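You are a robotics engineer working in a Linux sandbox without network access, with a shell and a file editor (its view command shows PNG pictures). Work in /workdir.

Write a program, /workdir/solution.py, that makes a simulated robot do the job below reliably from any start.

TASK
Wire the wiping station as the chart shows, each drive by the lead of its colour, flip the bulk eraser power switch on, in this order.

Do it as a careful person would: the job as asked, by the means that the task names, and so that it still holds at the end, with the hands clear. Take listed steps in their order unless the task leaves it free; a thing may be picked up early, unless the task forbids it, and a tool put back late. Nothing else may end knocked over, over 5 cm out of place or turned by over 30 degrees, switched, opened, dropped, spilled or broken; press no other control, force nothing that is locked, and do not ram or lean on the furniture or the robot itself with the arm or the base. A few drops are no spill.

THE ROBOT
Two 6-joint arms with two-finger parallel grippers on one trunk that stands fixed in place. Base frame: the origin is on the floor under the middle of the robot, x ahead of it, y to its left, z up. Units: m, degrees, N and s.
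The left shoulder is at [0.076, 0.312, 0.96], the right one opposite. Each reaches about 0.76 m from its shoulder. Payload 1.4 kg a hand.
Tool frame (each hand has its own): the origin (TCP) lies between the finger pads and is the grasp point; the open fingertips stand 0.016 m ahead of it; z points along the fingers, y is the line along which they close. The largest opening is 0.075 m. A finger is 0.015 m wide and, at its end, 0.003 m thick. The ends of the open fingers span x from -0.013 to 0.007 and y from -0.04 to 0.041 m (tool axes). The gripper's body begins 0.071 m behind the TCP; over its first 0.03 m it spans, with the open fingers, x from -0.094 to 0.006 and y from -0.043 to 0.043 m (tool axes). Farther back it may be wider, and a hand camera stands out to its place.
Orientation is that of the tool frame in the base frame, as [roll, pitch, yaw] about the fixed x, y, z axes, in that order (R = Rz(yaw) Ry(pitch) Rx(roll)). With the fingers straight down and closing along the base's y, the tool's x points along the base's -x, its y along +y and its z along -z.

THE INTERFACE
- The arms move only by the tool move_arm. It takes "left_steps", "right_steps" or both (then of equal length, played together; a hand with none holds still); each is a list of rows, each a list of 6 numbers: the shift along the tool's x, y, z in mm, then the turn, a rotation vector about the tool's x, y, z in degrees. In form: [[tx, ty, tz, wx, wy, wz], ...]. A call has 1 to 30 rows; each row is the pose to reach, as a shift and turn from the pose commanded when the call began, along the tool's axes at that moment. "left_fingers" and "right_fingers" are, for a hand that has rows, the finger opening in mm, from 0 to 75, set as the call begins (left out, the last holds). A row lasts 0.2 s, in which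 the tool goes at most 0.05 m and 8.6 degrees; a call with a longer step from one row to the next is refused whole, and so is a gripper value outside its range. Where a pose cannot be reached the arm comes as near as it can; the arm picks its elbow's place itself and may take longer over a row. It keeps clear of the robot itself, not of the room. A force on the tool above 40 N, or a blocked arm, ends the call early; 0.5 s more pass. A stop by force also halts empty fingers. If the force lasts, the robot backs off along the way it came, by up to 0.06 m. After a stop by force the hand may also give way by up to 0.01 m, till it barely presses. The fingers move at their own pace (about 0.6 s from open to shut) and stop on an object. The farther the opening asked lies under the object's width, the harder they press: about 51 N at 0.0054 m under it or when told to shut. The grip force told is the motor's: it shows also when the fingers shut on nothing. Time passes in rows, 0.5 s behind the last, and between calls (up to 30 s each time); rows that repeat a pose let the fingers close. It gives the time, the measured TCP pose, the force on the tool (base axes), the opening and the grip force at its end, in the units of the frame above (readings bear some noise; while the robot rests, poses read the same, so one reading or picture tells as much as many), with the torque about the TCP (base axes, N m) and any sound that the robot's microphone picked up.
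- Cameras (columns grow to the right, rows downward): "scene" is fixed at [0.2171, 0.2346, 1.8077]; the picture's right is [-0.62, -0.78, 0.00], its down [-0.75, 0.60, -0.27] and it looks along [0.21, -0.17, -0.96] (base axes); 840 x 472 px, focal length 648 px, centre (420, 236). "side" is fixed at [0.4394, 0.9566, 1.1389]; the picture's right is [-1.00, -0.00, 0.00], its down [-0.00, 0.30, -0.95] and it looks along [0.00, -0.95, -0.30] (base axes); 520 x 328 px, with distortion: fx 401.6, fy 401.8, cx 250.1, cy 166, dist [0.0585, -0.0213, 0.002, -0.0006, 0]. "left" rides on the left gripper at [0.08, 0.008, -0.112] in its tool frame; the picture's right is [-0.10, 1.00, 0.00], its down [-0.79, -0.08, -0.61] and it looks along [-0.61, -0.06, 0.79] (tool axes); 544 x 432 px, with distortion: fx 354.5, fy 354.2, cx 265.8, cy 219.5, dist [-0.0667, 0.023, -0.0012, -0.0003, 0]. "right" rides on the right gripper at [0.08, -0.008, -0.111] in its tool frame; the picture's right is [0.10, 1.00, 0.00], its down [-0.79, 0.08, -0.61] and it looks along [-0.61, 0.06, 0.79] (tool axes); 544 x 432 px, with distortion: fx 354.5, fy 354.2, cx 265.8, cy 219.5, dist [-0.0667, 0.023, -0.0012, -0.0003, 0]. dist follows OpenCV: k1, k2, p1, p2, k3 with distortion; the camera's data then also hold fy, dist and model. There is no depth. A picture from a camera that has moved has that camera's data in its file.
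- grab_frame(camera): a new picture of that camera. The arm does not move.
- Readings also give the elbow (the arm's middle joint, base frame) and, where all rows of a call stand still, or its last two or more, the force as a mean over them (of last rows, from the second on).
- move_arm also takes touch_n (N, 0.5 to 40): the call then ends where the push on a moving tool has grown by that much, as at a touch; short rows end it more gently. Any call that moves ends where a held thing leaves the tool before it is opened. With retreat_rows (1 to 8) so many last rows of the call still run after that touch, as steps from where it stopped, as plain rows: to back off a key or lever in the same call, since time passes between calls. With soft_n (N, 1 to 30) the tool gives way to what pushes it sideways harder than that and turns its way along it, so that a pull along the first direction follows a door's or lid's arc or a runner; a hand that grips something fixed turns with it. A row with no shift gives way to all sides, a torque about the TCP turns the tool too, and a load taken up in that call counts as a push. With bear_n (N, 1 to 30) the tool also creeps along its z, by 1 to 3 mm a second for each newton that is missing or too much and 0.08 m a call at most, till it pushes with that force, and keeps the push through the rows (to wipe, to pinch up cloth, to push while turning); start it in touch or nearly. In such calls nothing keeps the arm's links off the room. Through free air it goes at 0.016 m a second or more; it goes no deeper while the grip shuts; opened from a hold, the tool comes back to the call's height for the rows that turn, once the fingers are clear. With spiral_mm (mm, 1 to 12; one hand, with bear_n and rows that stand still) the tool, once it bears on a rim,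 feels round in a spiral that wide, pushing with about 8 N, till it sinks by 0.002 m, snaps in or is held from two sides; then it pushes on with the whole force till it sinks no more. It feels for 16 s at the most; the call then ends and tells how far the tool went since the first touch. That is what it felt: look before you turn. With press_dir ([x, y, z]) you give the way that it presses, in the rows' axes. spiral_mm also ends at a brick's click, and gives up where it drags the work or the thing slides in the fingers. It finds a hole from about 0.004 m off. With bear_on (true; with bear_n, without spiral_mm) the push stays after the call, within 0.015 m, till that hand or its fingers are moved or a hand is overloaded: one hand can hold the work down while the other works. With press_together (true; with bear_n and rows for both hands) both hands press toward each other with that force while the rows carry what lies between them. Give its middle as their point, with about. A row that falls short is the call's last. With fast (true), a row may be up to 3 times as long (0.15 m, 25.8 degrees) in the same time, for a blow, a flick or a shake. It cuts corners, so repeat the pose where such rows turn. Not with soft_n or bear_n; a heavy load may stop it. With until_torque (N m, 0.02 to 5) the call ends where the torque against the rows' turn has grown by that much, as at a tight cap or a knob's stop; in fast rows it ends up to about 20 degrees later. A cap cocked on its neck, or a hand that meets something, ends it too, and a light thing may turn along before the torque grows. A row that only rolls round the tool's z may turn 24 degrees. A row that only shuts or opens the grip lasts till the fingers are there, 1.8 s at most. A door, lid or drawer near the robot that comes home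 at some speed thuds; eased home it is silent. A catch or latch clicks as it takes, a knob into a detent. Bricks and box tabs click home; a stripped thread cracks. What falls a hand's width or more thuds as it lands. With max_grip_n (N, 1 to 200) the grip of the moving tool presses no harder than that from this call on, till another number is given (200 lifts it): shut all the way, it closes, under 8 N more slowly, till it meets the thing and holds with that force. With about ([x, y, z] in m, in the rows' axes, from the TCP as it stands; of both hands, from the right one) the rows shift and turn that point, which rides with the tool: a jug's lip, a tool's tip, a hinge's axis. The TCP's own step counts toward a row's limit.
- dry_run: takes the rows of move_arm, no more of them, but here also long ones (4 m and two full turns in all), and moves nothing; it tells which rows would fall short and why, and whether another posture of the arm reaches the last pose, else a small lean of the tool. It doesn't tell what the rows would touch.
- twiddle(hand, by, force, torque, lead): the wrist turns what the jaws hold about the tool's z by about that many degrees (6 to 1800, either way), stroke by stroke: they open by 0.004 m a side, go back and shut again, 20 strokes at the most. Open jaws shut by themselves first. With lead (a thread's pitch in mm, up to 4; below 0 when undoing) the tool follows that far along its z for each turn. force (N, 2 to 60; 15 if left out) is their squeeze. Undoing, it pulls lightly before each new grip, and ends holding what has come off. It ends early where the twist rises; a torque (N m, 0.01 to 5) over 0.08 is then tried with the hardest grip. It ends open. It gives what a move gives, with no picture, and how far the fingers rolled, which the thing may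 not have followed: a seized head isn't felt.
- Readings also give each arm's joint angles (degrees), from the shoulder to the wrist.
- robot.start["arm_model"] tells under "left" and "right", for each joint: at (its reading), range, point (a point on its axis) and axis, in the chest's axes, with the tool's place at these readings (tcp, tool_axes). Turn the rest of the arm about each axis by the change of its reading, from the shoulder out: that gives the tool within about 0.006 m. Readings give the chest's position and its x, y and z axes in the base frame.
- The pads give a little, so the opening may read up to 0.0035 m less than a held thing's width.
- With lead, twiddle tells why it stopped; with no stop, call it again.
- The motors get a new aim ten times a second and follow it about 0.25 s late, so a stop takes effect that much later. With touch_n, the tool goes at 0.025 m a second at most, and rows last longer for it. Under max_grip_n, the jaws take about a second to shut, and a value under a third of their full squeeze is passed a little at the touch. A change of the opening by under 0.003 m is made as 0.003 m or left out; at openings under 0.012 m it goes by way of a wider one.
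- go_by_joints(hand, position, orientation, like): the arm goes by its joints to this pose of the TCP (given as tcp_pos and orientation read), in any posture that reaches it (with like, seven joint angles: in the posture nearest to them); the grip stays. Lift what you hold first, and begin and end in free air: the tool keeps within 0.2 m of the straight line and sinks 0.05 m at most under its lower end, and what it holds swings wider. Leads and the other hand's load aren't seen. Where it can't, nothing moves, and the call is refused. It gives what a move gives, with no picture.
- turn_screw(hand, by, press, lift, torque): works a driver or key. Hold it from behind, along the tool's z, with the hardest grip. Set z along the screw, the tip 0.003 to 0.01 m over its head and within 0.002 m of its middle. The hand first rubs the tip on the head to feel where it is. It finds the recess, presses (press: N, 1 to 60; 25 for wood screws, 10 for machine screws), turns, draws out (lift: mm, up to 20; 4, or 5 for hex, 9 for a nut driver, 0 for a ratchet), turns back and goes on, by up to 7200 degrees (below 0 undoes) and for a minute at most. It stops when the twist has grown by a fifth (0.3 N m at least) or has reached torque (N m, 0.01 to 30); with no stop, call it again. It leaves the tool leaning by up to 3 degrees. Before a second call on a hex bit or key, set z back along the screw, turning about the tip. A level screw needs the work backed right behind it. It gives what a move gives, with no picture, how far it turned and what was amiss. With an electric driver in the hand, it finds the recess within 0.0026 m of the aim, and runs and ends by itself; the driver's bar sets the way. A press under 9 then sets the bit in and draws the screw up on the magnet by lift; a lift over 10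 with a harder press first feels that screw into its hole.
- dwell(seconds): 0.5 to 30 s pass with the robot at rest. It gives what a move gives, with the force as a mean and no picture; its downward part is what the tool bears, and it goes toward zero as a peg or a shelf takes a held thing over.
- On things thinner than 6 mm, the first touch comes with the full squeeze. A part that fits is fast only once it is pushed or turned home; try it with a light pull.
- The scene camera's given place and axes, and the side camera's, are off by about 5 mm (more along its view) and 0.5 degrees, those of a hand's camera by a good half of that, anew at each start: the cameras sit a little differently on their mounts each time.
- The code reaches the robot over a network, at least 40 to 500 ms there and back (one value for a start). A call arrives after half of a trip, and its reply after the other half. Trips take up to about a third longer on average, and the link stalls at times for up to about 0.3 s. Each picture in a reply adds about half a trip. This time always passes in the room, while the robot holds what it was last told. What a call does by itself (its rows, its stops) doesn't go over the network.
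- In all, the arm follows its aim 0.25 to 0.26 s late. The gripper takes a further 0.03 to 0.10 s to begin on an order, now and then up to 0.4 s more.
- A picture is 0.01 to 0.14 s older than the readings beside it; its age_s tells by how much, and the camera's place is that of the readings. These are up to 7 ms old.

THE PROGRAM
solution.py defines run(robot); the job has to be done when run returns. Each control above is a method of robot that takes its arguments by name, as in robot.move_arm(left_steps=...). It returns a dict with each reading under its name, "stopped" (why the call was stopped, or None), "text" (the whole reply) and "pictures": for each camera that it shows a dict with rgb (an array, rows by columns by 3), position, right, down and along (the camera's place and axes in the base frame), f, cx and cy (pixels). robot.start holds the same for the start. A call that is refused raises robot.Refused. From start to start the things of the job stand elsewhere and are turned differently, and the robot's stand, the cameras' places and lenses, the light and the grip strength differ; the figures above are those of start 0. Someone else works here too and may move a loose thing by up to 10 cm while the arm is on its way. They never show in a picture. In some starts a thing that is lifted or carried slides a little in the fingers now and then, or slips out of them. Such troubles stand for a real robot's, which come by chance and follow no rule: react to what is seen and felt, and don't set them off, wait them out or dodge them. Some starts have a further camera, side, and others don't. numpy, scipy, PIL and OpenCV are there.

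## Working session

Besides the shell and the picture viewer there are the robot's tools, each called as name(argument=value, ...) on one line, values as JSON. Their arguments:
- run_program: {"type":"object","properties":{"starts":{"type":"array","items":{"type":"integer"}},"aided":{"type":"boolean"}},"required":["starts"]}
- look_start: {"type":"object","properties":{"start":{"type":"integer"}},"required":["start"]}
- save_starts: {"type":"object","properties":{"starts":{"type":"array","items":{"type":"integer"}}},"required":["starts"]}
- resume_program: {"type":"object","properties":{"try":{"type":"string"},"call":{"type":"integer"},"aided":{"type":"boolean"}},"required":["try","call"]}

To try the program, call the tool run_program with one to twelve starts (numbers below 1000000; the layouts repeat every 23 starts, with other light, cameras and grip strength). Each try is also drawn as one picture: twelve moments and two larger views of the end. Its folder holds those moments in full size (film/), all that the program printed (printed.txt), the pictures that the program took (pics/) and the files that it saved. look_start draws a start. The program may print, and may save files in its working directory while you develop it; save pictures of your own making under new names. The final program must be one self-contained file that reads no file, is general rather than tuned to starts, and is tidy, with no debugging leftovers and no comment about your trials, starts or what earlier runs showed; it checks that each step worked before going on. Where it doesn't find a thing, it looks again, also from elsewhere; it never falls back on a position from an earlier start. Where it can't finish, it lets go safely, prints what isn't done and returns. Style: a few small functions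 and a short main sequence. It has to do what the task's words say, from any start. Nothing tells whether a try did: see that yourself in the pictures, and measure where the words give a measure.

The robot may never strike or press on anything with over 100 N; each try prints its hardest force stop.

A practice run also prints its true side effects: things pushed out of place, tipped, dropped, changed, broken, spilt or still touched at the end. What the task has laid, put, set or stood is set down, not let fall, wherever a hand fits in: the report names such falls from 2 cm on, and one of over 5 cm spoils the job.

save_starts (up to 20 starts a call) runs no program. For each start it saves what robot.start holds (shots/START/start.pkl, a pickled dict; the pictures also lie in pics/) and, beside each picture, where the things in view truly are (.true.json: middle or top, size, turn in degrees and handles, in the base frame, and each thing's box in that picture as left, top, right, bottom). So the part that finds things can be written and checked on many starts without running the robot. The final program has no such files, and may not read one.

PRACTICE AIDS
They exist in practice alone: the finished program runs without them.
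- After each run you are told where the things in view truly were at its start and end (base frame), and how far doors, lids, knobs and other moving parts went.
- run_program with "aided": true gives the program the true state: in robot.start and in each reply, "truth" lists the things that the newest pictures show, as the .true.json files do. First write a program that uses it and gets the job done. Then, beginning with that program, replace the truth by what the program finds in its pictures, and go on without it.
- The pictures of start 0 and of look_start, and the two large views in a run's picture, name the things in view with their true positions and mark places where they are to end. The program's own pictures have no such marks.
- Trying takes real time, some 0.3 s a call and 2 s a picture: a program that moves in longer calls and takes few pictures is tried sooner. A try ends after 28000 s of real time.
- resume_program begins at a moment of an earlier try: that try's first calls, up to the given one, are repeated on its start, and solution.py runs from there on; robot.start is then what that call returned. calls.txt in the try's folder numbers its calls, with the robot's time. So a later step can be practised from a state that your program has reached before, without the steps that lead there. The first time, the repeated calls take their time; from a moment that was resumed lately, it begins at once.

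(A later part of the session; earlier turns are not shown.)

```bash
cd /workdir; sed -n 1,420p job.py
```

```text
from plug import *
from leads import *
from chart import *

GRIP = np.array([-0.0038, 0, 0.0117])
LEAN = 59
HANG = np.array([0.395, 0.03, 0.875])
SEARCH = np.array([[0, 0.04, 0], [0, -0.04, 0], [0, 0, 0.04], [0, 0, -0.03]])
PATIENCE = 2400


def heading_of(T):
    return np.degrees(np.arctan2(-T[0, 1], T[1, 1]))


def lean_of(T):
    return np.degrees(np.arctan2(norm(T[:2, 2]), -T[2, 2]))


def grasp(point, heading, back=0.0, rise=0.0, lean=LEAN):
    """The tool's pose for holding an upright plug at this point, or back from there and above."""
    return tool(point + rot(0, 0, heading) @ [-back, 0, rise], heading, lean) @ frame(-GRIP)


HELD = inv(grasp(np.zeros(3), 0))


class Lost(Exception):
    """A hand has lost its end of the lead, or has to take it anew."""

    def __init__(self, side):
        self.side = side


class Arms(Rig):
    """The rig with its hand cameras, calibrated on the fingers, and with what the hands hold."""

    def __init__(self, robot):
        self.told, self.mount, self.holds = {}, {}, {}
        for side in SIDES:
            picture, hand = robot.start["pictures"][side], read_pose(robot.start, side)
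            self.told[side] = inv(hand) @ placed(picture)
            view = View(picture, hand, self.told[side])
            view.free[330:] = 0
            hand = fit([view], fingers(robot.start[side + "_grip_width"]), hand, [0.003, 0.003, 0.004] + [0.3] * 3, (25, 8, 3))[0]
            self.mount[side] = inv(hand) @ placed(picture)
        super().__init__(robot)

    def play(self, paths, fingers=None):
        for side in fingers or {}:
            self.holds.pop(side, None)
        done = super().play(paths, fingers)
        for side, thing in list(self.holds.items()):
            if self.width(side) < {"cable": 0.0003, "plug": 0.013}[thing]:
                print("SLIPPED", side, thing, self.width(side))  #D
                del self.holds[side]
                raise Lost(side)
        return done

    def wait(self, seconds):
        self.state = self.robot.dwell(seconds=seconds)

    def lag(self, side):
        """How far the hand is held above its aim."""
        return self.pose(side)[2, 3] - self.aimed(side)[2, 3]

    def look(self, side):
        picture = self.robot.grab_frame(camera=side)["pictures"][side]
        return View(picture, self.corrected(side, placed(picture) @ inv(self.told[side])), self.mount[side], self.width(side))

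    def look_past_fingers(self, side, T):
        """One view from T, put together from a picture with shut and one with open fingers."""
        self.play({side: self.path(side, [T]) + [joints(side, T)] * 2}, {side: 0})
        shut = self.look(side)
        self.grip(side, 75)
        view = self.look(side)
        both, fill = shut.free * view.free > 0, shut.free > view.free
        view.rgb[fill], view.free[fill] = shut.rgb[fill] * view.rgb[both].mean(0) / shut.rgb[both].mean(0), 1
        return view

    def together(self, poses, speed=0.3):
        """Moves both arms through their poses in the same time."""
        paths = {side: np.array(self.path(side, poses[side], speed)) for side in poses}
        count = max(map(len, paths.values()))
        for side, path in paths.items():
            rows, times = np.r_[[self.aim[side]], path], np.linspace(0, len(path), count + 1)[1:]
            paths[side] = list(np.array([np.interp(times, range(len(rows)), q) for q in rows.T]).T)
        return self.play(paths)


def home(side):
    return tool([0.3, 0.28 * SIGN[side], 1.04], 0, 30)


def leave_start(arms):
    """Brings both hands home, over whatever stands beside the table."""
    ways = {side: [home(side)] for side in SIDES}
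    for side in SIDES:
        y = arms.pose(side)[1, 3]
        if abs(y) > 0.5:
            ways[side][:0] = tool([0.25, y, 1.13], 15 * SIGN[side], 55), up(home(side), 0.06)
    arms.together(ways, 0.4)


def watching(point, heading, distance=0.09):
    return grasp(point, heading, distance, distance, 45)


class Station:
    """The poses of the rack and, in its axes, of the hub, what goes where, and what is plugged in."""

    def __init__(self):
        self.rack, self.hub, self.drives, self.ports, self.seated = None, None, None, None, set()

    def find(self, arms, side):
        """Finds the rack and the hub from above; gives the view that shows them, or None."""
        for point in ((0.37, 0.04, 0.96), (0.35, 0.08, 0.97), (0.38, 0, 0.95), (0.36, 0.04, 1.0)):
            view = arms.look_past_fingers(side, tool(point, 0, 22))
            rack, order, quality = find_rack(view)
            hub, digits = find_hub(view, rack)
            print("survey", side, rack[:3, 3], turn_of(rack), order, quality, (inv(rack) @ hub)[:3, 3], turn_of(hub), digits)  #D
            if quality > 0.7 and digits >= 5:
                self.rack, self.hub, self.drives = rack, inv(rack) @ hub, order
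                return view

    def sights(self, arms, side):
        """An arm's joint readings in three postures, each with the hand's pose as seen in the rack's axes."""
        view, s = self.find(arms, side), SIGN[side]
        if view is None:
            return []
        seen = [(view, self.rack)]
        for T in (watching(HANG, -55 * s), grasp(self.rack[:3, 3] + [-0.08, 0, 0.06], 20 * s)):
            arms.move(side, T)
            view = arms.look(side)
            rack, quality = fit([view], rack_parts(self.drives), self.rack, [0.012] * 3 + [3] * 3, (60, 40, 20, 8, 3))
            print("  sight", rack[:3, 3], turn_of(rack), quality)  #D
            seen += [(view, rack)] * int(quality > 0.7)
        return [(side, joints(side, view.hand), inv(rack) @ view.hand) for view, rack in seen]

    def survey(self, arms):
        """Reads the chart, and finds the station and by it the errors of the joints' readings."""
        for attempt in range(3):
            sights = []
            for side in SIDES:
                sights += self.sights(arms, side)
                for y, yaw in np.array([(0.05, 0), (0.15, -10)]) * SIGN[side]:
                    self.ports = self.ports or read_chart(arms.look_past_fingers(side, tool([0.43, y, 1.07], yaw, 40)))
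                arms.move(side, home(side))
            offsets, rack, misfit = calibrate(sights)
            print("CALIBRATED", offsets, rack[:3, 3], turn_of(rack), misfit, len(sights), self.ports)  #D
            if self.ports and len(sights) >= 6 - attempt and misfit < 3 + attempt:
                arms.correct(offsets)
                self.rack, self.table = rack, rack[2, 3] - 0.104
                return True
        return False

    def socket(self, colour, end):
        if end == "drive":
            return self.rack @ frame(DRIVES[self.drives.index(colour)])
        return self.rack @ self.hub @ frame(PORTS[self.ports.index(colour)])

    def refit(self, view, end):
        """Corrects the station's pose from a close view of the drives, and of the hub's digits."""
        rack, quality = fit([view], rack_parts(self.drives), self.rack, [0.005] * 3 + [1.5] * 3, (30, 15, 8, 3))
        self.dbg = f"{quality:.2f} {(rack[:3, 3] * 1000).round(1)} {turn_of(rack).round(1)}"  #D
        if quality > 0.5:
            self.rack = rack
        if end == "hub":
            spread = np.array([0.001, 0.0003, 0.0005, 0.15, 0.15, 0.15]) if quality > 0.5 else [0.003] * 3 + [0.3] * 3
            self.rack = fit_digits(view, self.rack @ self.hub, spread)[0] @ inv(self.hub)
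            self.dbg += f" {((self.rack @ self.hub - rack @ self.hub)[:3, 3] * 1000).round(1)}"  #D


def touch_table(arms, side, T):
    """Lowers the fingertips to T and on until the table holds them back, and gives its height."""
    give = T[2, 3] - forward(side, pushing(side, T, FINGERTIP, [0, 0, -8]))[2, 3]
    for depth in (0.003, 0.009, 0.015):
        arms.move(side, up(T, -give - depth), speed=0.1)
        if arms.lag(side) > 0.85 * give + 0.001:
            break
    return min(at(arms.pose(side), [[0.006, 0, 0.016], [-0.007, 0, 0.016]])[:, 2])


def pinch(arms, side, plan):
    """Takes a lead by its cable and lifts it a little."""
    opening, trim = float(np.clip(2000 * plan.room - 18, 14, 36)), np.zeros(3)
    arms.move(side, up(plan.pose, 0.07), fingers=75)
    view = arms.look(side)
    T = aim_pinch(view, plan)
    for attempt in range(3):
        if T is None:
            break
        arms.move(side, frame(trim) @ up(T, 0.03), fingers=opening, settle=plan.room < 0.02)
        height, now = touch_table(arms, side, frame(trim) @ T), arms.pose(side)
        T = aim_pinch(view, plan._replace(pose=up(T, height - at(T, FINGERTIP)[2])))
        if T is None:
            break
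        off = at(inv(now), T[:3, 3])
        print("  touch", round(height, 4), "off", off, opening)  #D
        if abs(off[1]) * 1000 > max(opening / 2 - 7, 3) and attempt < 2:
            trim += now[:3, 1] * off[1] * [0.8, 0.8, 0]
            arms.move(side, up(now, 0.02))
            continue
        arms.play({side: [joints(side, up(arms.aimed(side), -0.004))] * 3}, {side: 0})
        arms.move(side, up(now, 0.06), speed=0.15)
        print("  pinched", arms.width(side))  #D
        if 0.0003 < arms.width(side) < 0.0045:
            arms.holds[side] = "cable"
            return True
        arms.move(side, up(now, 0.01))
        arms.grip(side, opening)
        break
    arms.move(side, up(plan.pose, 0.07))
    return False


def lay_down(arms, side, station, fast=False):
    """Lays what a hand may still hold on the table: at its side, or before the hub if it is fast in a drive."""
    print("LAY DOWN", side)  #D
    arms.holds.pop(side, None)
    s, z = SIGN[side], min(arms.aimed(side)[2, 3], 1.08)
    x, far, near = (station.rack[0, 3] - 0.2, 0, 0) if fast else (0.43, 0.33 * s, 0.24 * s)
    high = tool([x, 0.04 + far, z], 0, np.interp(z, (0.85, 1.08), (10, 50)))
    arms.move(side, high, tool([x, 0.04 + near, station.table + 0.03], 0, 20), speed=0.2)
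    arms.grip(side, 40)
    arms.move(side, up(arms.aimed(side), 0.1), home(side))


def pick_lead(arms, station, colours, sides):
    """Looks over the table until a hand has pinched one of these leads behind a plug; gives the hand and the pinch."""
    for x, y in ((0.49, 0.35), (0.42, 0.2), (0.55, 0.33)):
        for side in list(sides):
            s = SIGN[side]
            for attempt in range(4):
                view = arms.look_past_fingers(side, tool([x, 0.04 + y * s, 0.93], -90 * s, -8))
                middle = [x + 0.03, 0.04 + (y - 0.12) * s, station.table + 0.003]
                plan = plan_pinch(side, view, middle, colours, station.rack, station.rack @ station.hub)
                if not plan:
                    sides.reverse()
                    break
                print("plan", side, plan.colour, plan.pose[:3, 3], plan.way, round(plan.room, 3), np.round(plan_pinch.dbg[:3], 1))  #D
                if pinch(arms, side, plan):
                    if plan.way:
                        return side, plan
                    lay_down(arms, side, station)
                arms.move(side, tool([0.45, 0.04 + y * s, 0.93], 0, 0))
            arms.move(side, home(side))
    return None, None


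def find_held(views):
    """The pose in the hand of a plug that the fingers have centred: its blank face and its tip show how high it sits."""
    grid = sheet((-0.0044, -0.036), (0.0045, 0.026), 0.0002)[..., [2, 0, 1]] + EDGE * [1, 0, 0]
    shades = [np.sqrt(sample(view.rgb, view.pixels(at(view.hand @ HELD, grid)))).mean(0) for view in views]
    edges = np.exp(np.mean([np.log(norm(gaussian_filter1d(shade, 1, 0, 1), axis=1) + 0.01) for shade in shades], 0)) ** 0.5
    near = maximum_filter1d(edges, 7)
    score = lambda k: near[k] + near[k + 42] + 0.5 * near[k + 162] - 4 * edges[k + 58:k + 150].mean() - edges[k + 7:k + 35].mean()
    end = max(range(8, 140), key=score)
    end += edges[end - 6:end + 7].argmax() - 6
    return HELD @ frame([0, 0, grid[0, end, 2] - EDGE[2]])


def facing(side, plug):
    """The heading, of the two, at which this hand takes the plug by its narrow sides."""
    return (heading_of(plug) + 55 * SIGN[side] + 90) % 180 - 90 - 55 * SIGN[side]


def present(arms, side, plug):
    """Turns and shifts the other hand if this one cannot take the plug that hangs from it; gives the plug's new pose."""
    other, s = OTHER[side], SIGN[side]
    moves = [frame(HANG, rot(0, 0, turn)) @ frame(-plug[:3, 3]) for turn in range(-90, 91, 5)]
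    strain = lambda M: abs(facing(side, M @ plug) + 50 * s)
    holding = lambda T: abs(heading_of(T) - 45 * s) + 20 * max(4 - slack(other, T), 0)
    move = min(moves, key=lambda M: max(strain(M), holding(M @ arms.aimed(other))) + 0.3 * strain(M))
    if strain(np.eye(4)) < max(35, strain(move) + 12) and norm(plug[:3, 3] - HANG) < 0.055:
        return plug
    print("  present", turn_of(move), HANG - plug[:3, 3])  #D
    arms.together({other: [move @ arms.aimed(other)], side: [watching(HANG, heading_of(arms.aimed(side)))]}, 0.15)
    return move @ plug


def spot(arms, side, colour):
    """The pose of the hanging plug, from looks in two directions; None if it does not show."""
    plug, sure, seen, search, headings = frame(HANG), False, [], list(SEARCH), [-70 * SIGN[side], -8 * SIGN[side]]
    for look in range(12):
        turn = np.linspace(heading_of(arms.aimed(side)), headings[0], 4)[1:]
        arms.move(side, *[watching(plug[:3, 3], heading, 0.065 if sure else 0.09) for heading in turn], fingers=75)
        if not seen:
            arms.wait(1)
        view = arms.look(side)
        found, quality = find_plug(view, colour, plug, *((0.03, 21) if sure else (0.07, 42)))
        print("  hang", found[:3, 3], round(facing(side, found)), round(180 - lean_of(found)), np.round(find_plug.dbg, 2), arms.robot.tag, arms.robot.near(colour, found))  #D
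        if quality < 1.4:
            if not search:
                break
            plug, sure, seen = frame(plug[:3, 3] if sure else HANG + rot(0, 0, headings[0]) @ search.pop(0)), False, []
            continue
        plug, sure, seen = found, True, seen[-1:] + [(view, found)]
        if len(seen) == 2:
            crossed, miss = cross_plug(*zip(*seen), colour)
            print("  cross", crossed[:3, 3], round(facing(side, crossed)), turn_of(rot(0, 0, -facing(side, crossed)) @ crossed[:3, :3] @ rot(0, 0, 180 * (abs(facing(side, crossed) - heading_of(crossed)) % 360 > 90))).round(), round(miss * 1000, 1))  #D
            if miss < 0.003 + 0.0003 * look:
                plug, seen = present(arms, side, crossed), []
                if plug is crossed:
                    return plug
                continue
        headings.reverse()


def catching(side, plug, lean):
    """The tool's pose for taking a hanging plug: it follows the plug's tilt to the side, and a marked one ahead or back."""
    heading = facing(side, plug)
    x, y, z = rot(0, 0, -heading) @ plug[:3, 2]
    roll, pitch = np.degrees(np.arctan2([-y, x], z))
    turns = [rot(0, 0, heading) @ rot(a, 0, 0) @ rot(0, np.clip(pitch - np.clip(pitch, -2, 5), -10, 10), 0) for a in np.linspace(np.clip(roll, -35, 35), 0, 6)]
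    return max((frame(plug[:3, 3], R) @ grasp(np.zeros(3), 0, -0.002, 0.003, lean) for R in turns), key=lambda T: min(slack(side, T), 5))


def catch(arms, side, colour):
    """Takes the plug that hangs from the other hand."""
    lean = LEAN + 1
    for attempt in range(5):
        plug = spot(arms, side, colour)
        if plug is None:
            break
        T, heading = catching(side, plug, lean), facing(side, plug)
        before = frame(rot(0, 0, heading) @ [-0.055, 0, 0.01]) @ T
        arms.move(side, watching(plug[:3, 3], heading, 0.065), before, T, fingers=50, speed=0.25, settle=True)
        width = arms.grip(side, 0)
        view = arms.look(side)  #D
        print("CAUGHT", width, round((inv(HELD) @ find_held([view]))[2, 3] * 1000, 1), arms.robot.tag, (at(inv(view.hand @ HELD), plug[:3, 3]) * 1000).round(1), turn_of(inv(T) @ view.hand).round(1), arms.robot.near(colour, view.hand @ HELD))  #D
        if 0.0156 < width < 0.0165 + 0.0001 * attempt:
            arms.holds[side] = "plug"
            return True
        lean += 2 * (width > 0.02)
        arms.grip(side, 60)
        arms.move(side, before, speed=0.2)
    return False


def raised(side):
    """The pose in which the other end of a lead, held by a plug, hangs ready."""
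    return grasp(HANG + [0.028, 0.035 * SIGN[side], 0.285], -70 * SIGN[side])


def ready(side):
    return grasp(HANG + [0.02, 0.09 * SIGN[side], 0.14], -30 * SIGN[side])


def hand_over(arms, side, plan):
    """From a pinched cable to the far plug in the other hand, with the near plug hanging from it."""
    other, s = OTHER[side], SIGN[side]
    place = lambda x, y, z, yaw, lean: tool(HANG + [x, y * s, z], yaw * s, lean)
    arms.move(side, tool([0.45, arms.aimed(side)[1, 3], 0.95], 0.6 * heading_of(plan.pose), 15), speed=0.3)
    top = 0.305 - plan.way
    arms.together({side: [place(0.01, 0.24, top, -10, 50), place(-0.035, 0.035, top, -50, 60)], other: [watching(HANG, 70 * s)]}, 0.25)
    if not catch(arms, other, plan.colour):
        return False
    arms.together({side: [place(0, 0.11, 0.15, -60, 60), place(-0.008, 0.012, plan.way + 0.005, -60, 70)],
                   other: [place(0, -0.08, 0.13, 70, LEAN), raised(other)]}, 0.2)
    arms.grip(side, 75)
    return True


class Plugging:
    """A held plug at its socket. Places are those of its tip, in the socket's axes."""

    def __init__(self, arms, side, station, colour, end):
        self.arms, self.side, self.station, self.target = arms, side, station, (colour, end)
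        self.held, self.socket = HELD, station.socket(colour, end)
        self.trim, self.level = np.zeros(3), 0

    def pose(self, place, tilt=0):
        return self.socket @ frame(place, rot(0, tilt, 0)) @ frame(-TIP) @ inv(self.held)

    def place(self):
        return at(inv(self.socket) @ self.arms.pose(self.side) @ self.held, TIP)

    def row(self, place, force, going=(0, 0, 0), tilt=0):
        """Joint aims for exerting a force at a place, with what the joints' friction takes when the tip is on its way."""
        T = self.pose(place, tilt)
        way = joints(self.side, self.pose(place + 0.001 * np.array(going), tilt)) - joints(self.side, T)
        return pushing(self.side, T, at(self.held, TIP), self.socket[:3, :3] @ force) + FRICTION * np.tanh(way / 0.03)

    def look(self):
        view = self.arms.look(self.side)
        self.station.refit(view, self.target[1])
        self.seen = inv(self.station.socket(*self.target)) @ view.hand
        print("  ", *self.target, self.arms.robot.tag, "q", self.station.dbg, "miss", (self.miss() * 1000).round(1), turn_of(self.seen @ self.held).round(1), self.arms.heard, self.arms.robot.near(self.target[0], view.hand @ self.held))  #D
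        return view

    def miss(self):
        return at(self.seen @ self.held, TIP) - [0, 0, self.level]

    def approach(self, *places):
        """Looks at the socket from these places, and gives the views."""
        views = []
        for place in places:
            self.arms.move(self.side, self.pose(place), speed=0.25)
            views.append(self.look())
            self.socket = self.station.socket(*self.target)
        return views

    def gauge(self):
        """Measures how high the plug sits in the fingers."""
        self.held, self.level = find_held(self.approach((-0.04, 0, 0.035), (0.004, 0, 0.016))), 0
        print("   held", (inv(HELD) @ self.held)[2, 3] * 1000, self.arms.width(self.side))  #D

    def land(self, place, first):
        """Sets the tip down. Where it first shows to stand tells something of how far ahead in the fingers it is."""
        aim = place + self.trim
        hover = self.arms.path(self.side, [self.pose(aim + [0, 0, 0.006])], 0.15)
        self.arms.play({self.side: hover + shake(hover[-1]) + [self.row(aim, [0, 0, -f], (0, 0, -1)) for f in (0, 2, 4, 4)]})
        view, shift = self.look(), np.zeros(3)
        if first:
            ray = (at(self.held, EDGE) - at(inv(view.hand), view.eye[:3, 3])) * [1, 0, 1]
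            shift = ray * 0.5 * np.clip(self.miss()[2], -0.0006, 0.0006) / -(self.seen[2, :3] @ ray) * (abs(self.miss()[2]) < 0.0015)
            self.held = frame(shift) @ self.held
            self.level = np.clip(self.miss()[2], -0.001, 0.001)
            print("      shift", (self.seen[:3, :3] @ shift * 1000).round(1), "level", round(self.level * 1000, 1))  #D
```

```bash
cd /workdir; sed -n 420,620p job.py; cat devx.py assemble.py
```

```text
            print("      shift", (self.seen[:3, :3] @ shift * 1000).round(1), "level", round(self.level * 1000, 1))  #D
        self.landed = aim + self.seen[:3, :3] @ shift
        self.trim = self.trim + (place - self.miss() + self.landed - aim) * [1, 1, 0] * (0.9 if first else 0.6)

    def draw_back(self, beyond):
        """Drags the tip over the socket's mouth and presses."""
        x = self.miss()[0]
        rows = [self.row(self.landed - [way, 0, 0], [-3.6, 0, -4], (-1, 0, 0)) for way in np.arange(0, x + beyond, 0.0015)]
        presses = ((beyond - 0.002, 7), (0.002, 10), (0, 10), (0, 10), (0, 4))
        self.arms.play({self.side: rows + [self.row(self.landed - [x + way, 0, 0], [0, 0, -f], (0, 0, -1)) for way, f in presses]})
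        self.look()

    def enter(self, behind, aside):
        """Sets the plug down behind the socket and draws it back until it drops in."""
        self.gauge()
        for attempt in range(5):
            self.land(np.array([behind, aside, 0]), attempt == 0)
            x, y, z = self.miss()
            if z > -0.0017 and abs(y - aside) < 0.0012 and abs(x - behind) < 0.005:
                self.draw_back(behind + 0.003)
            if self.miss()[2] < -0.0017:
                return True
        return False

    def grip_higher(self):
        """Moves the fingers up the entered plug, so that their tips do not hold it off the socket."""
        arms, side, now = self.arms, self.side, self.arms.pose(self.side)
        arms.play({side: [joints(side, now)]}, {side: 26})
        arms.move(side, up(now, 0.007), settle=True)
        self.held = inv(arms.pose(side)) @ now @ self.held
        arms.grip(side, 0)
        arms.holds[side] = "plug"

    def seat(self):
        """Pushes the entered plug home, rocking it, until it snaps in."""
        steps = ((0.5, 0), (1, 0), (1, 0), (1, 4), (1, 4), (1, -3), (1, -3), (0.5, 0), (0, 0), (0, 0))
        for force in (17, 22, 26, 28):
            if "snap" in self.arms.heard or self.miss()[2] > -0.0015:
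                break
            if force == 26 and self.miss()[2] < -0.004 and (inv(HELD) @ self.held)[2, 3] > 0:
                self.grip_higher()
            place = self.place() - [0, 0, 0.002]
            self.arms.play({self.side: [self.row(place, [0, 0, -share * force], tilt=tilt) for share, tilt in steps]})
            print("SEAT", force, self.arms.heard)  #D
            self.look()
        return "snap" in self.arms.heard

    def pull_out(self):
        """Draws the plug out of the socket; False if it is fast."""
        for force in (8, 18, 27):
            place = self.place()
            steps = ((0, 0.5), (0, 1), (0, 1), (0, 1), (0.01, 0.5), (0.025, 0))
            self.arms.play({self.side: [self.row(place + [0, 0, z], [0, 0, share * force]) for z, share in steps]})
            print("PULL", force, self.place() - place, self.arms.heard)  #D
            if self.place()[2] > place[2] + 0.014:
                return True
        self.arms.move(self.side, self.pose(place))
        return False

    def leave(self):
        self.arms.play({self.side: [joints(self.side, self.arms.pose(self.side))]}, {self.side: 32})
        self.arms.move(self.side, self.pose((-0.035, 0, 0.002)), self.pose((-0.08, 0, 0.035)), home(self.side), speed=0.3)


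def plug_in(arms, side, station, colour, end):
    """Puts the held plug into its socket and lets go of it."""
    plug, arms.heard = Plugging(arms, side, station, colour, end), ""
    for behind, aside in ((0.005, 0), (0.008, 0.0007), (0.008, -0.0007)):
        if plug.enter(behind, aside) and (plug.seat() or not plug.pull_out()):
            station.seated.add((colour, end))
            return plug.leave()
    raise Lost(side)


def unplug(arms, side, station, colour):
    """Takes a lead's plug out of its drive again."""
    print("UNPLUG", side, colour)  #D
    plug = Plugging(arms, side, station, colour, "drive")
    arms.move(side, plug.pose((-0.08, 0, 0.035)), fingers=36)
    plug.approach((-0.04, 0, 0.015), (-0.025, 0, 0))
    arms.move(side, plug.pose((0.002, 0, -0.006)), speed=0.15, settle=True)
    if 0.015 < arms.grip(side, 0) < 0.0175 and plug.pull_out():
        arms.holds[side] = "plug"
        station.seated.remove((colour, "drive"))
    else:
        plug.leave()


def drive_hand(station, colour):
    """The hand that takes a lead's end to its drive, so that both ends are in easy reach."""
    reach = lambda side, end: slack(side, station.socket(colour, end) @ frame([0, 0, 0.03]) @ inv(HELD))
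    return max(SIDES, key=lambda side: min(reach(side, "drive"), reach(OTHER[side], "hub")))


def connect(arms, station, colour):
    """With one plug in each hand: the drive's end first, then the hub's."""
    side = drive_hand(station, colour)
    other, s = OTHER[side], SIGN[side]
    drive, port = station.socket(colour, "drive")[:3, 3], station.socket(colour, "hub")[:3, 3]
    arms.together({side: [ready(side), grasp(drive + [-0.08, 0, 0.11], 0)],
                   other: [ready(other), grasp(drive + [-0.045, -0.135 * s, 0.12], 45 * s, lean=55)]}, 0.25)
    plug_in(arms, side, station, colour, "drive")
    arms.move(other, grasp(port + [-0.07, 0, 0.13], 0), speed=0.25)
    plug_in(arms, other, station, colour, "hub")


def hang_again(arms, station, colour, side):
    """Lets this hand's end of the lead hang from the other hand once more; False if that hand has no plug."""
    other = OTHER[side]
    print("HANG AGAIN", side, arms.holds)  #D
    if side not in arms.holds:
        arms.grip(side, 40)
    if (colour, "drive") in station.seated:
        arms.move(side, up(arms.aimed(side), 0.04), ready(side))
        unplug(arms, other, station, colour)
    if arms.holds.get(other) != "plug":
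        return False
    arms.together({k: [up(arms.aimed(k), 0.04), ready(k)] for k in SIDES}, 0.2)
    arms.together({other: [raised(other)], side: [grasp(HANG, -60 * SIGN[side], 0, 0.02) if side in arms.holds else watching(HANG, -60 * SIGN[side])]}, 0.2)
    arms.grip(side, 75)
    return True


def wire(arms, station, side, plan):
    """From a pinched lead to both its ends in their sockets; where that fails, the hands let go of it."""
    for attempt in range(5):
        try:
            hanging = hang_again(arms, station, plan.colour, side) if attempt else hand_over(arms, side, plan)
            if hanging and catch(arms, side, plan.colour):
                arms.robot.check("both", arms, station, plan.colour, side)  #D
                return connect(arms, station, plan.colour)
            if (plan.colour, "drive") not in station.seated:
                break
        except Lost as lost:
            side = lost.side
    let_go(arms, station, (plan.colour, "drive") in station.seated)


def let_go(arms, station, fast):
    """Frees both hands, of which the last lays down what it holds: before the hub if the lead's other end is fast."""
    order, arms.holds = sorted(SIDES, key=lambda side: (side in arms.holds, arms.width(side) < 0.02)), {}
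    arms.grip(order[0], 60)
    arms.move(order[0], arms.aimed(order[0]) @ frame([0, 0, -0.05]), home(order[0]))
    lay_down(arms, order[1], station, fast)


def switch_on(arms, station):
    """Pushes the lever away from the robot, and looks whether it leans that way."""
    side = "right"
    hub = lambda: station.rack @ station.hub
    aim = lambda x, z=0.007: hub() @ tool(SWITCH + [x, 0, z], 0, 50) @ frame(-FINGERTIP)
    for force in (12, 18, 26):
        arms.move(side, aim(-0.06, 0.1), aim(-0.04, 0.02), fingers=0)
        station.refit(arms.look(side), "hub")
        arms.move(side, aim(-0.022), settle=True)
        arms.heard = ""  #D
        push = lambda share: pushing(side, aim(-0.008), FINGERTIP, hub()[:3, :3] @ [share * force, 0, -0.2 * share * force])
        arms.play({side: [push(share) for share in (0, 0.25, 0.5, 0.75, 1, 1, 1, 0.5, 0)]})
        arms.look(side)  #D
        arms.move(side, aim(-0.04, 0.025), aim(-0.06, 0.1))
        view = arms.look_past_fingers(side, tool([0.37, 0, 0.97], 0, 22))
        station.refit(view, "hub")
        print("SWITCH", force, arms.heard, station.dbg, switch_lean(view, hub()))  #D
        if switch_lean(view, hub()) > 0:
            break
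    arms.move(side, home(side))
    return switch_lean(view, hub()) > 0


def run(robot):
    arms, station, sides = Arms(robot), Station(), list(SIDES)
    sides = sides[::robot.first]  #D
    leave_start(arms)
    if not station.survey(arms):
        return print("Nothing done: the station or its chart was not found.")
    robot.check("cal", arms, station)  #D
    todo = lambda: [colour for colour in station.ports if (colour, "hub") not in station.seated]
    while todo() and arms.state["t"] < PATIENCE:
        side, plan = pick_lead(arms, station, [colour for colour in todo() if (colour, "drive") not in station.seated], sides)
        if not plan:
            break
        wire(arms, station, side, plan)
        robot.grab_frame(camera="scene"), robot.check("done", arms, station, plan.colour, side)  #D
    if todo():
        print("Not done: the leads", ", ".join(todo()), "are not wired, and the switch is still off.")
    elif not switch_on(arms, station):
        print("Not done: all leads are wired, but the switch is still off.")
import sys, os, pickle, time
np.set_printoptions(precision=4, suppress=True, linewidth=170)
CAP=450
class Stop(BaseException): pass
class Rec:
    """wraps the robot: records replies, logs calls"""
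    def __init__(s,robot,verbose=True):
        s.r=robot; s.start=robot.start; s.Refused=robot.Refused; s.last=robot.start; s.n=0; s.t0=time.time(); s.verbose=verbose; s.tag=''; s.truth=[]
        s.f=open('rec.pkl','wb'); pickle.dump(('start',{},robot.start),s.f)
        n=os.getcwd().split('start')[-1]; s.first=1-2*(int(n)%2) if n.isdigit() else 1
    def __getattr__(s,name):
        def call(**k):
            f,names=sys._getframe(1),[]
            while f: names.append(f.f_code.co_name); f=f.f_back
            where=[n for n in names if n not in('look','look_past_fingers','approach','play','move','grip','together','wait','anchor')][0]
            if s.last['t']>CAP and not os.environ.get('FAKE'): raise Stop
            try: r=getattr(s.r,name)(**k)
            except s.Refused as e: print('REFUSED',name,where,str(e)[:200]); raise
            s.n+=1
            pickle.dump((name,k,{a:b for a,b in r.items() if a!='pictures'}),s.f); s.f.flush()
            if 'left_tcp_pos' in r:
                s.last=r
                hs=[h for h in ('left','right') if h+'_steps' in k or k.get('hand')==h]
                if s.verbose: print(f"  #{s.n} {name[:4]} t={r['t']} ({time.time()-s.t0:.0f}s)",*[f"{h[0]}:{r[h+'_tcp_pos']} w={r[h+'_grip_width']} F={r[h+'_ft_force']}" for h in hs],where,r['stopped'] or '',r.get('heard') or '')
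                if r['stopped'] or r.get('heard') not in(None,'','snap','click'): print('EVENT',s.n,where,r['stopped'],r.get('heard'))
            if name=='grab_frame':
                tr=r.get('truth') or []; s.truth=tr['things'] if isinstance(tr,dict) else tr
                s.tag=f"{s.n:03d}_{k['camera'][0]}{where}"+('' if 'look_past_fingers' not in names else 'A' if s.last[k['camera']+'_grip_width']<.03 else 'B')
                pics={c:dict(p,rgb=cv2.imencode('.jpg',p['rgb'],[cv2.IMWRITE_JPEG_QUALITY,97,cv2.IMWRITE_JPEG_SAMPLING_FACTOR,cv2.IMWRITE_JPEG_SAMPLING_FACTOR_444])[1]) for c,p in r['pictures'].items()}
                pickle.dump(dict(r,pictures=pics,last={a:b for a,b in s.last.items() if a!='pictures'},tag=s.tag),open(f"p{s.tag}.pkl",'wb'))
            return r
        return call
    def near(s,col,T):
        P=[t for t in s.truth if t['name']==col+' drive plug']
        if not P: return ''
        t=min(P,key=lambda t:np.linalg.norm(t['centre']-T[:3,3])); return f"TRUE {t['centre']} y{(t['yaw']-90+90)%180-90:.0f} t{t['tilt']}"
    def check(s,name,arms,*rest):
        print('CHECK',name,s.n,arms.state['t']); pickle.dump(({k:v for k,v in arms.__dict__.items() if k not in('robot','state')},[dict(vars(x)) if isinstance(x,Station) else x for x in rest]),open(f'c{s.n:03d}_{name}.pkl','wb'))
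def restore(rb,f):
    d,rest=pickle.load(open(f,'rb')); a=Arms.__new__(Arms); a.__dict__.update(d); a.robot=rb; a.state=rb.start
    st=Station(); st.__dict__.update(rest[0]); return (a,st,*rest[1:])
job_run=run
def run(robot):
    if not os.environ.get('FAKE'): sys.stdout=open('log.txt','w',buffering=1)
    try: job_run(Rec(robot,not os.environ.get('FAKE')))
    except Stop: print('CAPPED')
"""assemble.py dbg|clean [extra.py] -> solution.py"""
import sys,re
HEAD='"""Wires the wiping station as its chart shows, then flips the eraser\'s power switch on."""\n'
mode=sys.argv[1]; head=[]; body=[]
for m in ('core','vis','station','leads','plug','chart','job'):
    L=[]
    for l in open(m+'.py').read().split('\n'):
        if re.match(r'from (core|vis|station|leads|plug|chart) import',l): continue
        if re.match(r'(from|import) ',l): head.append(l); continue
        if l.endswith('#D') and mode=='clean': continue
        L.append(l)
    body.append('\n'.join(L).strip('\n'))
std=sorted(l for l in set(head) if re.search('collections|contextlib|copy|itertools',l)); third=sorted(set(head)-set(std),key=lambda l:(l[0]=='f',l))
out=HEAD+'\n'.join(std)+'\n\n'+'\n'.join(third)+'\n\n'+'\n\n\n'.join(body)+'\n'
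if mode!='clean': out+='\n'+open('devx.py').read()
for f in sys.argv[2:]: out+='\n'+open(f).read()
open('solution.py','w').write(out); print(len(out.split('\n')),'lines')
```

```bash
cd /workdir; cat vis.py station.py
```

```text
from core import *
from itertools import product
from scipy.optimize import linear_sum_assignment
from scipy.ndimage import gaussian_filter1d, maximum_filter1d


def block(low, high, bevel=0):
    """Corners of a bevelled box, from sizes in mm."""
    middle, half = np.add(low, high) / 2, np.subtract(high, low) / 2
    return np.array([middle + signs * (half - bevel * (1 - axis))
                     for signs in product((-1, 1), repeat=3) for axis in np.eye(3)]) / 1000


FINGER = np.array([[[6, 0, 15.5], [6, 2.8, 15.5], [-7, 0, 15.5]], [[6, 0, -10.5], [6, 7.2, -10.5], [-25, 0, -10.5]],
                   [[6, 0, -60.5], [6, 27.8, -60.5], [-60, 0, -60.5]]]) / 1000


def fingers(width):
    return [((FINGER[k:k + 2].reshape(-1, 3) + [0, width / 2, 0]) * [1, s, 1], "black") for s in (1, -1) for k in (0, 1)]


def placed(picture):
    axes = Rotation.from_matrix(np.transpose([picture[k] for k in ("right", "down", "along")]))
    return frame(picture["position"], axes.as_matrix())


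class View:
    """A picture of a hand camera, with the poses of hand and camera, and what the gripper leaves free of it."""

    def __init__(self, picture, hand, mount, width=None):
        self.hand, self.eye = hand, hand @ mount
        self.rgb = np.float32(picture["rgb"])
        self.lens = picture
        self.free = np.ones(self.rgb.shape[:2], np.float32)
        half = max(43, 28 + 500 * (width or 0))
        palm = block([-94, -half, -80], [6, half, -66])
        for corners in [palm] + ([] if width is None else [part for part, _ in fingers(width)]):
            cv2.fillConvexPoly(self.free, cv2.convexHull(np.int32(self.pixels(at(self.hand, corners)))), 0)
        self.free = cv2.erode(self.free, np.ones((5, 5)))

    def pixels(self, points):
        p = at(inv(self.eye), points)
        x, y = (p[..., k] / np.maximum(p[..., 2], 0.005) for k in (0, 1))
        k1, k2, p1, p2, k3 = self.lens["dist"]
        r = np.minimum(x * x + y * y, 2)
        bulge = 1 + r * (k1 + r * (k2 + r * k3)) + 2 * (p1 * y + p2 * x)
        return np.stack([self.lens["f"] * (x * bulge + p2 * r) + self.lens["cx"],
                         self.lens["fy"] * (y * bulge + p1 * r) + self.lens["cy"]], -1)


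def sample(image, pixels):
    flat = np.float32(pixels).reshape(len(pixels), -1, 2)
    return cv2.remap(image, flat, None, cv2.INTER_LINEAR).reshape(pixels.shape[:-1] + image.shape[2:])


HUES = {"red": (357, 11), "orange": (24, 11), "yellow": (50, 12), "green": (130, 35), "blue": (223, 12)}


def ramp(x, low, high):
    return np.clip((x - low) / (high - low), 0, 1)


def likeness(rgb, colour):
    """How much each pixel looks like paint of this colour, from 0 to 1."""
    hue, saturation, value = cv2.split(cv2.cvtColor(rgb, cv2.COLOR_RGB2HSV))
    if colour in HUES:
        middle, width = HUES[colour]
        return ramp(abs((hue - middle + 180) % 360 - 180), 1.3 * width, 0.7 * width) * ramp(saturation * value / (value + 20), 0.2, 0.35)
    plain = ramp(saturation * value / (value + 20), 0.3, 0.15)
    return plain * {"white": ramp(value, 60, 130), "black": ramp(value, 150, 90), "metal": 1}[colour]


def outline(view, parts, pose):
    """Short visible pieces of the outline of convex parts: their ends, outward normals, lengths and colours."""
    colours = sorted({colour for _, colour in parts})
    paint, pieces = np.zeros_like(view.free), []
    for corners, colour in sorted(parts, key=lambda part: -norm(at(pose, part[0].mean(0)) - view.eye[:3, 3])):
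        uv = view.pixels(at(pose, corners))
        ring = cv2.convexHull(np.float32(uv), returnPoints=False).ravel()
        cv2.fillConvexPoly(paint, np.int32(uv[ring] * 8), colours.index(colour) + 1, shift=3)
        for a, b in zip(ring, np.roll(ring, -1)):
            length = norm(uv[b] - uv[a])
            count = int(min(np.ceil(length / 14), 20) * (length > 3))
            stops = np.linspace(corners[a], corners[b], count + 1)
            normal = (uv[b] - uv[a])[::-1] * [1, -1] / max(length, 1)
            pieces += [(stops[i:i + 2], normal, length / count, colours.index(colour) + 1) for i in range(count)]
    ends, normals, lengths, labels = map(np.array, zip(*pieces))
    middles = view.pixels(at(pose, ends.mean(1)))
    inner, outer = (sample(paint, np.round(middles + px * normals)) for px in (-2, 2))
    seen = (inner == labels) & (outer != labels) & (sample(view.free, middles) > 0.9)
    return ends[seen], normals[seen], np.minimum(lengths[seen] / 14, 1), np.array(colours)[labels[seen] - 1]


def evidence(view, pose, ends, normals, colours, step):
    """For each piece, how much the picture looks like its edge at 81 shifts along the normal."""
    along = view.pixels(at(pose, ends[:, :1] + np.linspace(0.1, 0.9, 5)[:, None] * (ends[:, 1:] - ends[:, :1])))
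    pad = max(int(4 / step), 20)
    across = np.arange(-40 - pad, 41 + pad)[:, None] * step * normals[:, None]
    rgb = sample(view.rgb, along[:, :, None] + across[:, None]).mean(1)
    blur = lambda a, px: gaussian_filter1d(a, max(px / step, 0.5), axis=1)
    edge = norm(np.gradient(blur(rgb, 0.6), axis=1), axis=2) / step
    edge = edge / (np.sqrt(blur(edge ** 2, 3)) + 3)
    inside = np.zeros_like(edge)
    for colour in set(colours):
        inside[colours == colour] = likeness(rgb[colours == colour], colour)
    inside = blur(inside, 1)
    before, after = (np.roll(inside, k * int(2.5 / step + 0.5), 1) for k in (1, -1))
    region = -gaussian_filter1d(inside, 8, axis=1, order=1) * 20
    table = edge * (0.25 + 0.25 * before + 0.25 * np.maximum(before - after, 0)) + region * min(2 * step, 1)
    return (table * sample(view.free, along[:, 2, None] + across))[:, pad:-pad]


def moved(pose, change):
    return pose @ frame(change[:3], rot(change[3:]))


def fit(views, parts, pose, spread, reaches=(12, 5, 3)):
    """The pose near the given one at which the parts' outline fits the pictures best, and how well it does."""
    dice, change, spread = np.random.default_rng(0), np.zeros(6), np.array(spread, float)
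    for reach in reaches:
        now, step = moved(pose, change * spread), reach / 40
        pieces = [(view, *outline(view, parts, now)) for view in views]
        if min(len(ends) for _, ends, *_ in pieces) < 6:
            return pose, 0
        weights = np.concatenate([lengths for *_, lengths, _ in pieces])
        table = np.concatenate([evidence(view, now, ends, normals, colours, step) for view, ends, normals, _, colours in pieces])
        place = lambda T: np.concatenate([(view.pixels(at(T, ends.mean(1))) * normals).sum(1) for view, ends, normals, *_ in pieces])
        slopes = (np.array([place(moved(pose, (change + 0.01 * e) * spread)) for e in np.eye(6)]) - place(now)) / 0.01
        mean, cov = np.zeros(6), inv(np.eye(6) + slopes @ slopes.T / len(table) / (reach / 3) ** 2)
        for soften in np.r_[np.linspace(4, 0.5, 8), [0.5] * 6]:
            soft = np.pad(gaussian_filter1d(table * weights[:, None], soften, axis=1), ((0, 0), (1, 1)))
            tries = dice.multivariate_normal(mean, cov, 500)
            shifts = np.clip(tries @ slopes / step + 41.5, 0, 82).astype(int)
            scores = soft[np.arange(len(table)), shifts].sum(1)
            best = tries[np.argsort(((change + tries) ** 2).sum(1) / 4 - scores)[:40]]
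            mean, cov = best.mean(0), 0.25 * cov + np.cov(best.T)
        change += mean
    return moved(pose, change * spread), scores.max() / weights.sum()
from vis import *
from scipy.optimize import least_squares

COLOURS = list(HUES) + ["white"]
ROW = (2.5 - np.arange(6))[:, None] * [0, 1, 0]
DRIVES, PORTS = 0.044 * ROW, 0.038 * ROW
DRIVE = block([-26, -11, -70], [51.6, 11, 0], 2.6)
DIGITS = PORTS + np.transpose([[-29, -28.4, -28.2, -28.3, -27.9, -28.3], [0.1, 0.2, -0.2, -0.5, 0.2, 0.4], [0] * 6]) / 1000
SWITCH = np.array([-0.003, -0.1298, 0.009])


def rack_parts(order):
    return [(DRIVE + place, colour) for place, colour in zip(DRIVES, order)]


def scan(view, image, points, middle, far, step):
    """What the image shows at the points of a thing, for each place around middle where it may stand."""
    grid = np.stack(np.meshgrid(*[np.arange(-r, r, step) for r in far], [0]), -1).reshape(-1, 3)
    turns = [rot(0, 0, yaw) for yaw in range(-18, 19, 3)]
    shown = np.concatenate([sample(image, view.pixels(at(middle, grid[:, None] + points.reshape(-1, 3) @ R.T))) for R in turns])
    pose = lambda k: middle @ frame(grid[k % len(grid)], turns[k // len(grid)])
    return shown.reshape((-1,) + points.shape[:-1] + image.shape[2:]), pose


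def find_rack(view):
    """The rack's pose and its drives' colours from left to right."""
    maps = np.dstack([cv2.blur(likeness(view.rgb, colour), (5, 5)) * view.free for colour in COLOURS])
    spots = np.array([[-26, 0, -60], [-26, 0, -30], [-23, -6, 0], [-23, 6, 0], [45, -6, 0], [45, 6, 0]]) / 1000
    shown, pose = scan(view, maps, DRIVES[:, None] + spots, frame([0.58, 0.04, TABLE + 0.105]), (0.08, 0.12), 0.007)
    shown = shown.mean(2)
    best = (shown.max(1) @ [1, 1, 1, 1, 1, 0.3]).argmax()
    order = [COLOURS[k] for k in linear_sum_assignment(-shown[best])[1]]
    pose, quality = fit([view], rack_parts(order), pose(best), [0.015] * 3 + [3] * 3, (20, 10, 5, 3))
    return pose, order, quality


def sheet(low, high, step=0.001):
    """A grid of points in the plane z = 0."""
    return np.moveaxis(np.mgrid[low[0]:high[0]:step, low[1]:high[1]:step, :1][..., 0], 0, -1)


def white_print(view):
    light = view.rgb.min(2)
    return ramp(light / (cv2.morphologyEx(light, cv2.MORPH_OPEN, np.ones((25, 25))) + 20), 1.25, 1.9) * view.free


def fit_digits(view, pose, spread):
    """The pose near the given one at which the hub's digits fit the picture, and how many of them do."""
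    light, change, spread = view.rgb.min(2), np.zeros(6), np.array(spread, float)
    patch = sheet((-0.012, -0.012), (0.0121, 0.0121), 0.0005).reshape(-1, 3)
    for tolerance in (10, 5, 2, 1, 1):
        now = moved(pose, change * spread)
        pixels = view.pixels(at(now, DIGITS[:, None] + patch))
        shown = sample(light, pixels)
        ground, white = np.percentile(shown, (40, 95), axis=1)[..., None]
        ink = ramp((shown - ground) / (white - ground + 1), 0.3, 0.7)
        place = lambda T, points=DIGITS: view.pixels(at(T, points)).ravel()
        misses = place(now, DIGITS + ink @ patch / (ink.sum(1)[:, None] + 1e-6)) - place(now)
        seen = (abs(ink.mean(1) - 0.19) < 0.06) & (white > 1.3 * ground)[:, 0] & (sample(view.free, pixels).mean(1) > 0.95)
        weights = seen / (1 + (norm(misses.reshape(6, 2), axis=1) / tolerance) ** 2)
        slopes = np.array([place(moved(pose, (change + 0.01 * e) * spread)) - place(now) for e in np.eye(6)]) / 0.01
        weighted = slopes * np.repeat(weights, 2)
        change += np.linalg.solve(weighted @ slopes.T + 0.25 * np.eye(6), weighted @ misses - 0.25 * change)
    return moved(pose, change * spread), (weights > 0.3).sum()


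def find_hub(view, rack):
    """The hub's pose in front of the rack, and how many of its digits were seen."""
    maps = np.dstack([cv2.GaussianBlur(a, (0, 0), 4) for a in (white_print(view), likeness(view.rgb, "red"))])
    spots = np.r_[DIGITS, DIGITS + [0, 0.019, 0], [SWITCH]]
    shown, pose = scan(view, maps, spots, rack @ frame([-0.105, 0, -0.0755]), (0.04, 0.07), 0.004)
    best = (shown[:, :6, 0].sum(1) - shown[:, 6:12, 0].sum(1) + shown[:, 12, 1]).argmax()
    return fit_digits(view, pose(best), [0.01, 0.01, 0.0001, 0.05, 0.05, 3])


def switch_lean(view, hub):
    """How far behind the row of ports the red lever's middle shows."""
    around = sheet((-0.03, -0.015), (0.03, 0.015)) + SWITCH * [0, 1, 1]
    red = sample(likeness(view.rgb, "red"), view.pixels(at(hub, around)))
    return (red * around[..., 0]).sum() / (red.sum() + 1e-6)


def calibrate(sights):
    """Both arms' joint offsets, the rack's pose and the worst misfit, from joint readings with hand poses in the rack's axes."""
    unpack = lambda x: (dict(zip(SIDES, x[:12].reshape(2, 6))), frame(x[12:15] / 100 + [0.58, 0.04, TABLE + 0.104], rot(0, 0, x[15])))

    def misfits(x):
        offsets, rack = unpack(x)
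        errors = [inv(forward(side, q + offsets[side])) @ rack @ hand for side, q, hand in sights]
        doubts = np.tile([1.5, 0.5, 0.8, 1.8, 1.5, 2.7], 2)
        return np.r_[np.ravel([np.r_[E[:3, 3] / 0.002, turn_of(E) / 0.4] for E in errors]), x[:12] / doubts, x[14] / 0.5]

    best = least_squares(misfits, np.zeros(16))
    return *unpack(best.x), abs(best.fun).max()
```

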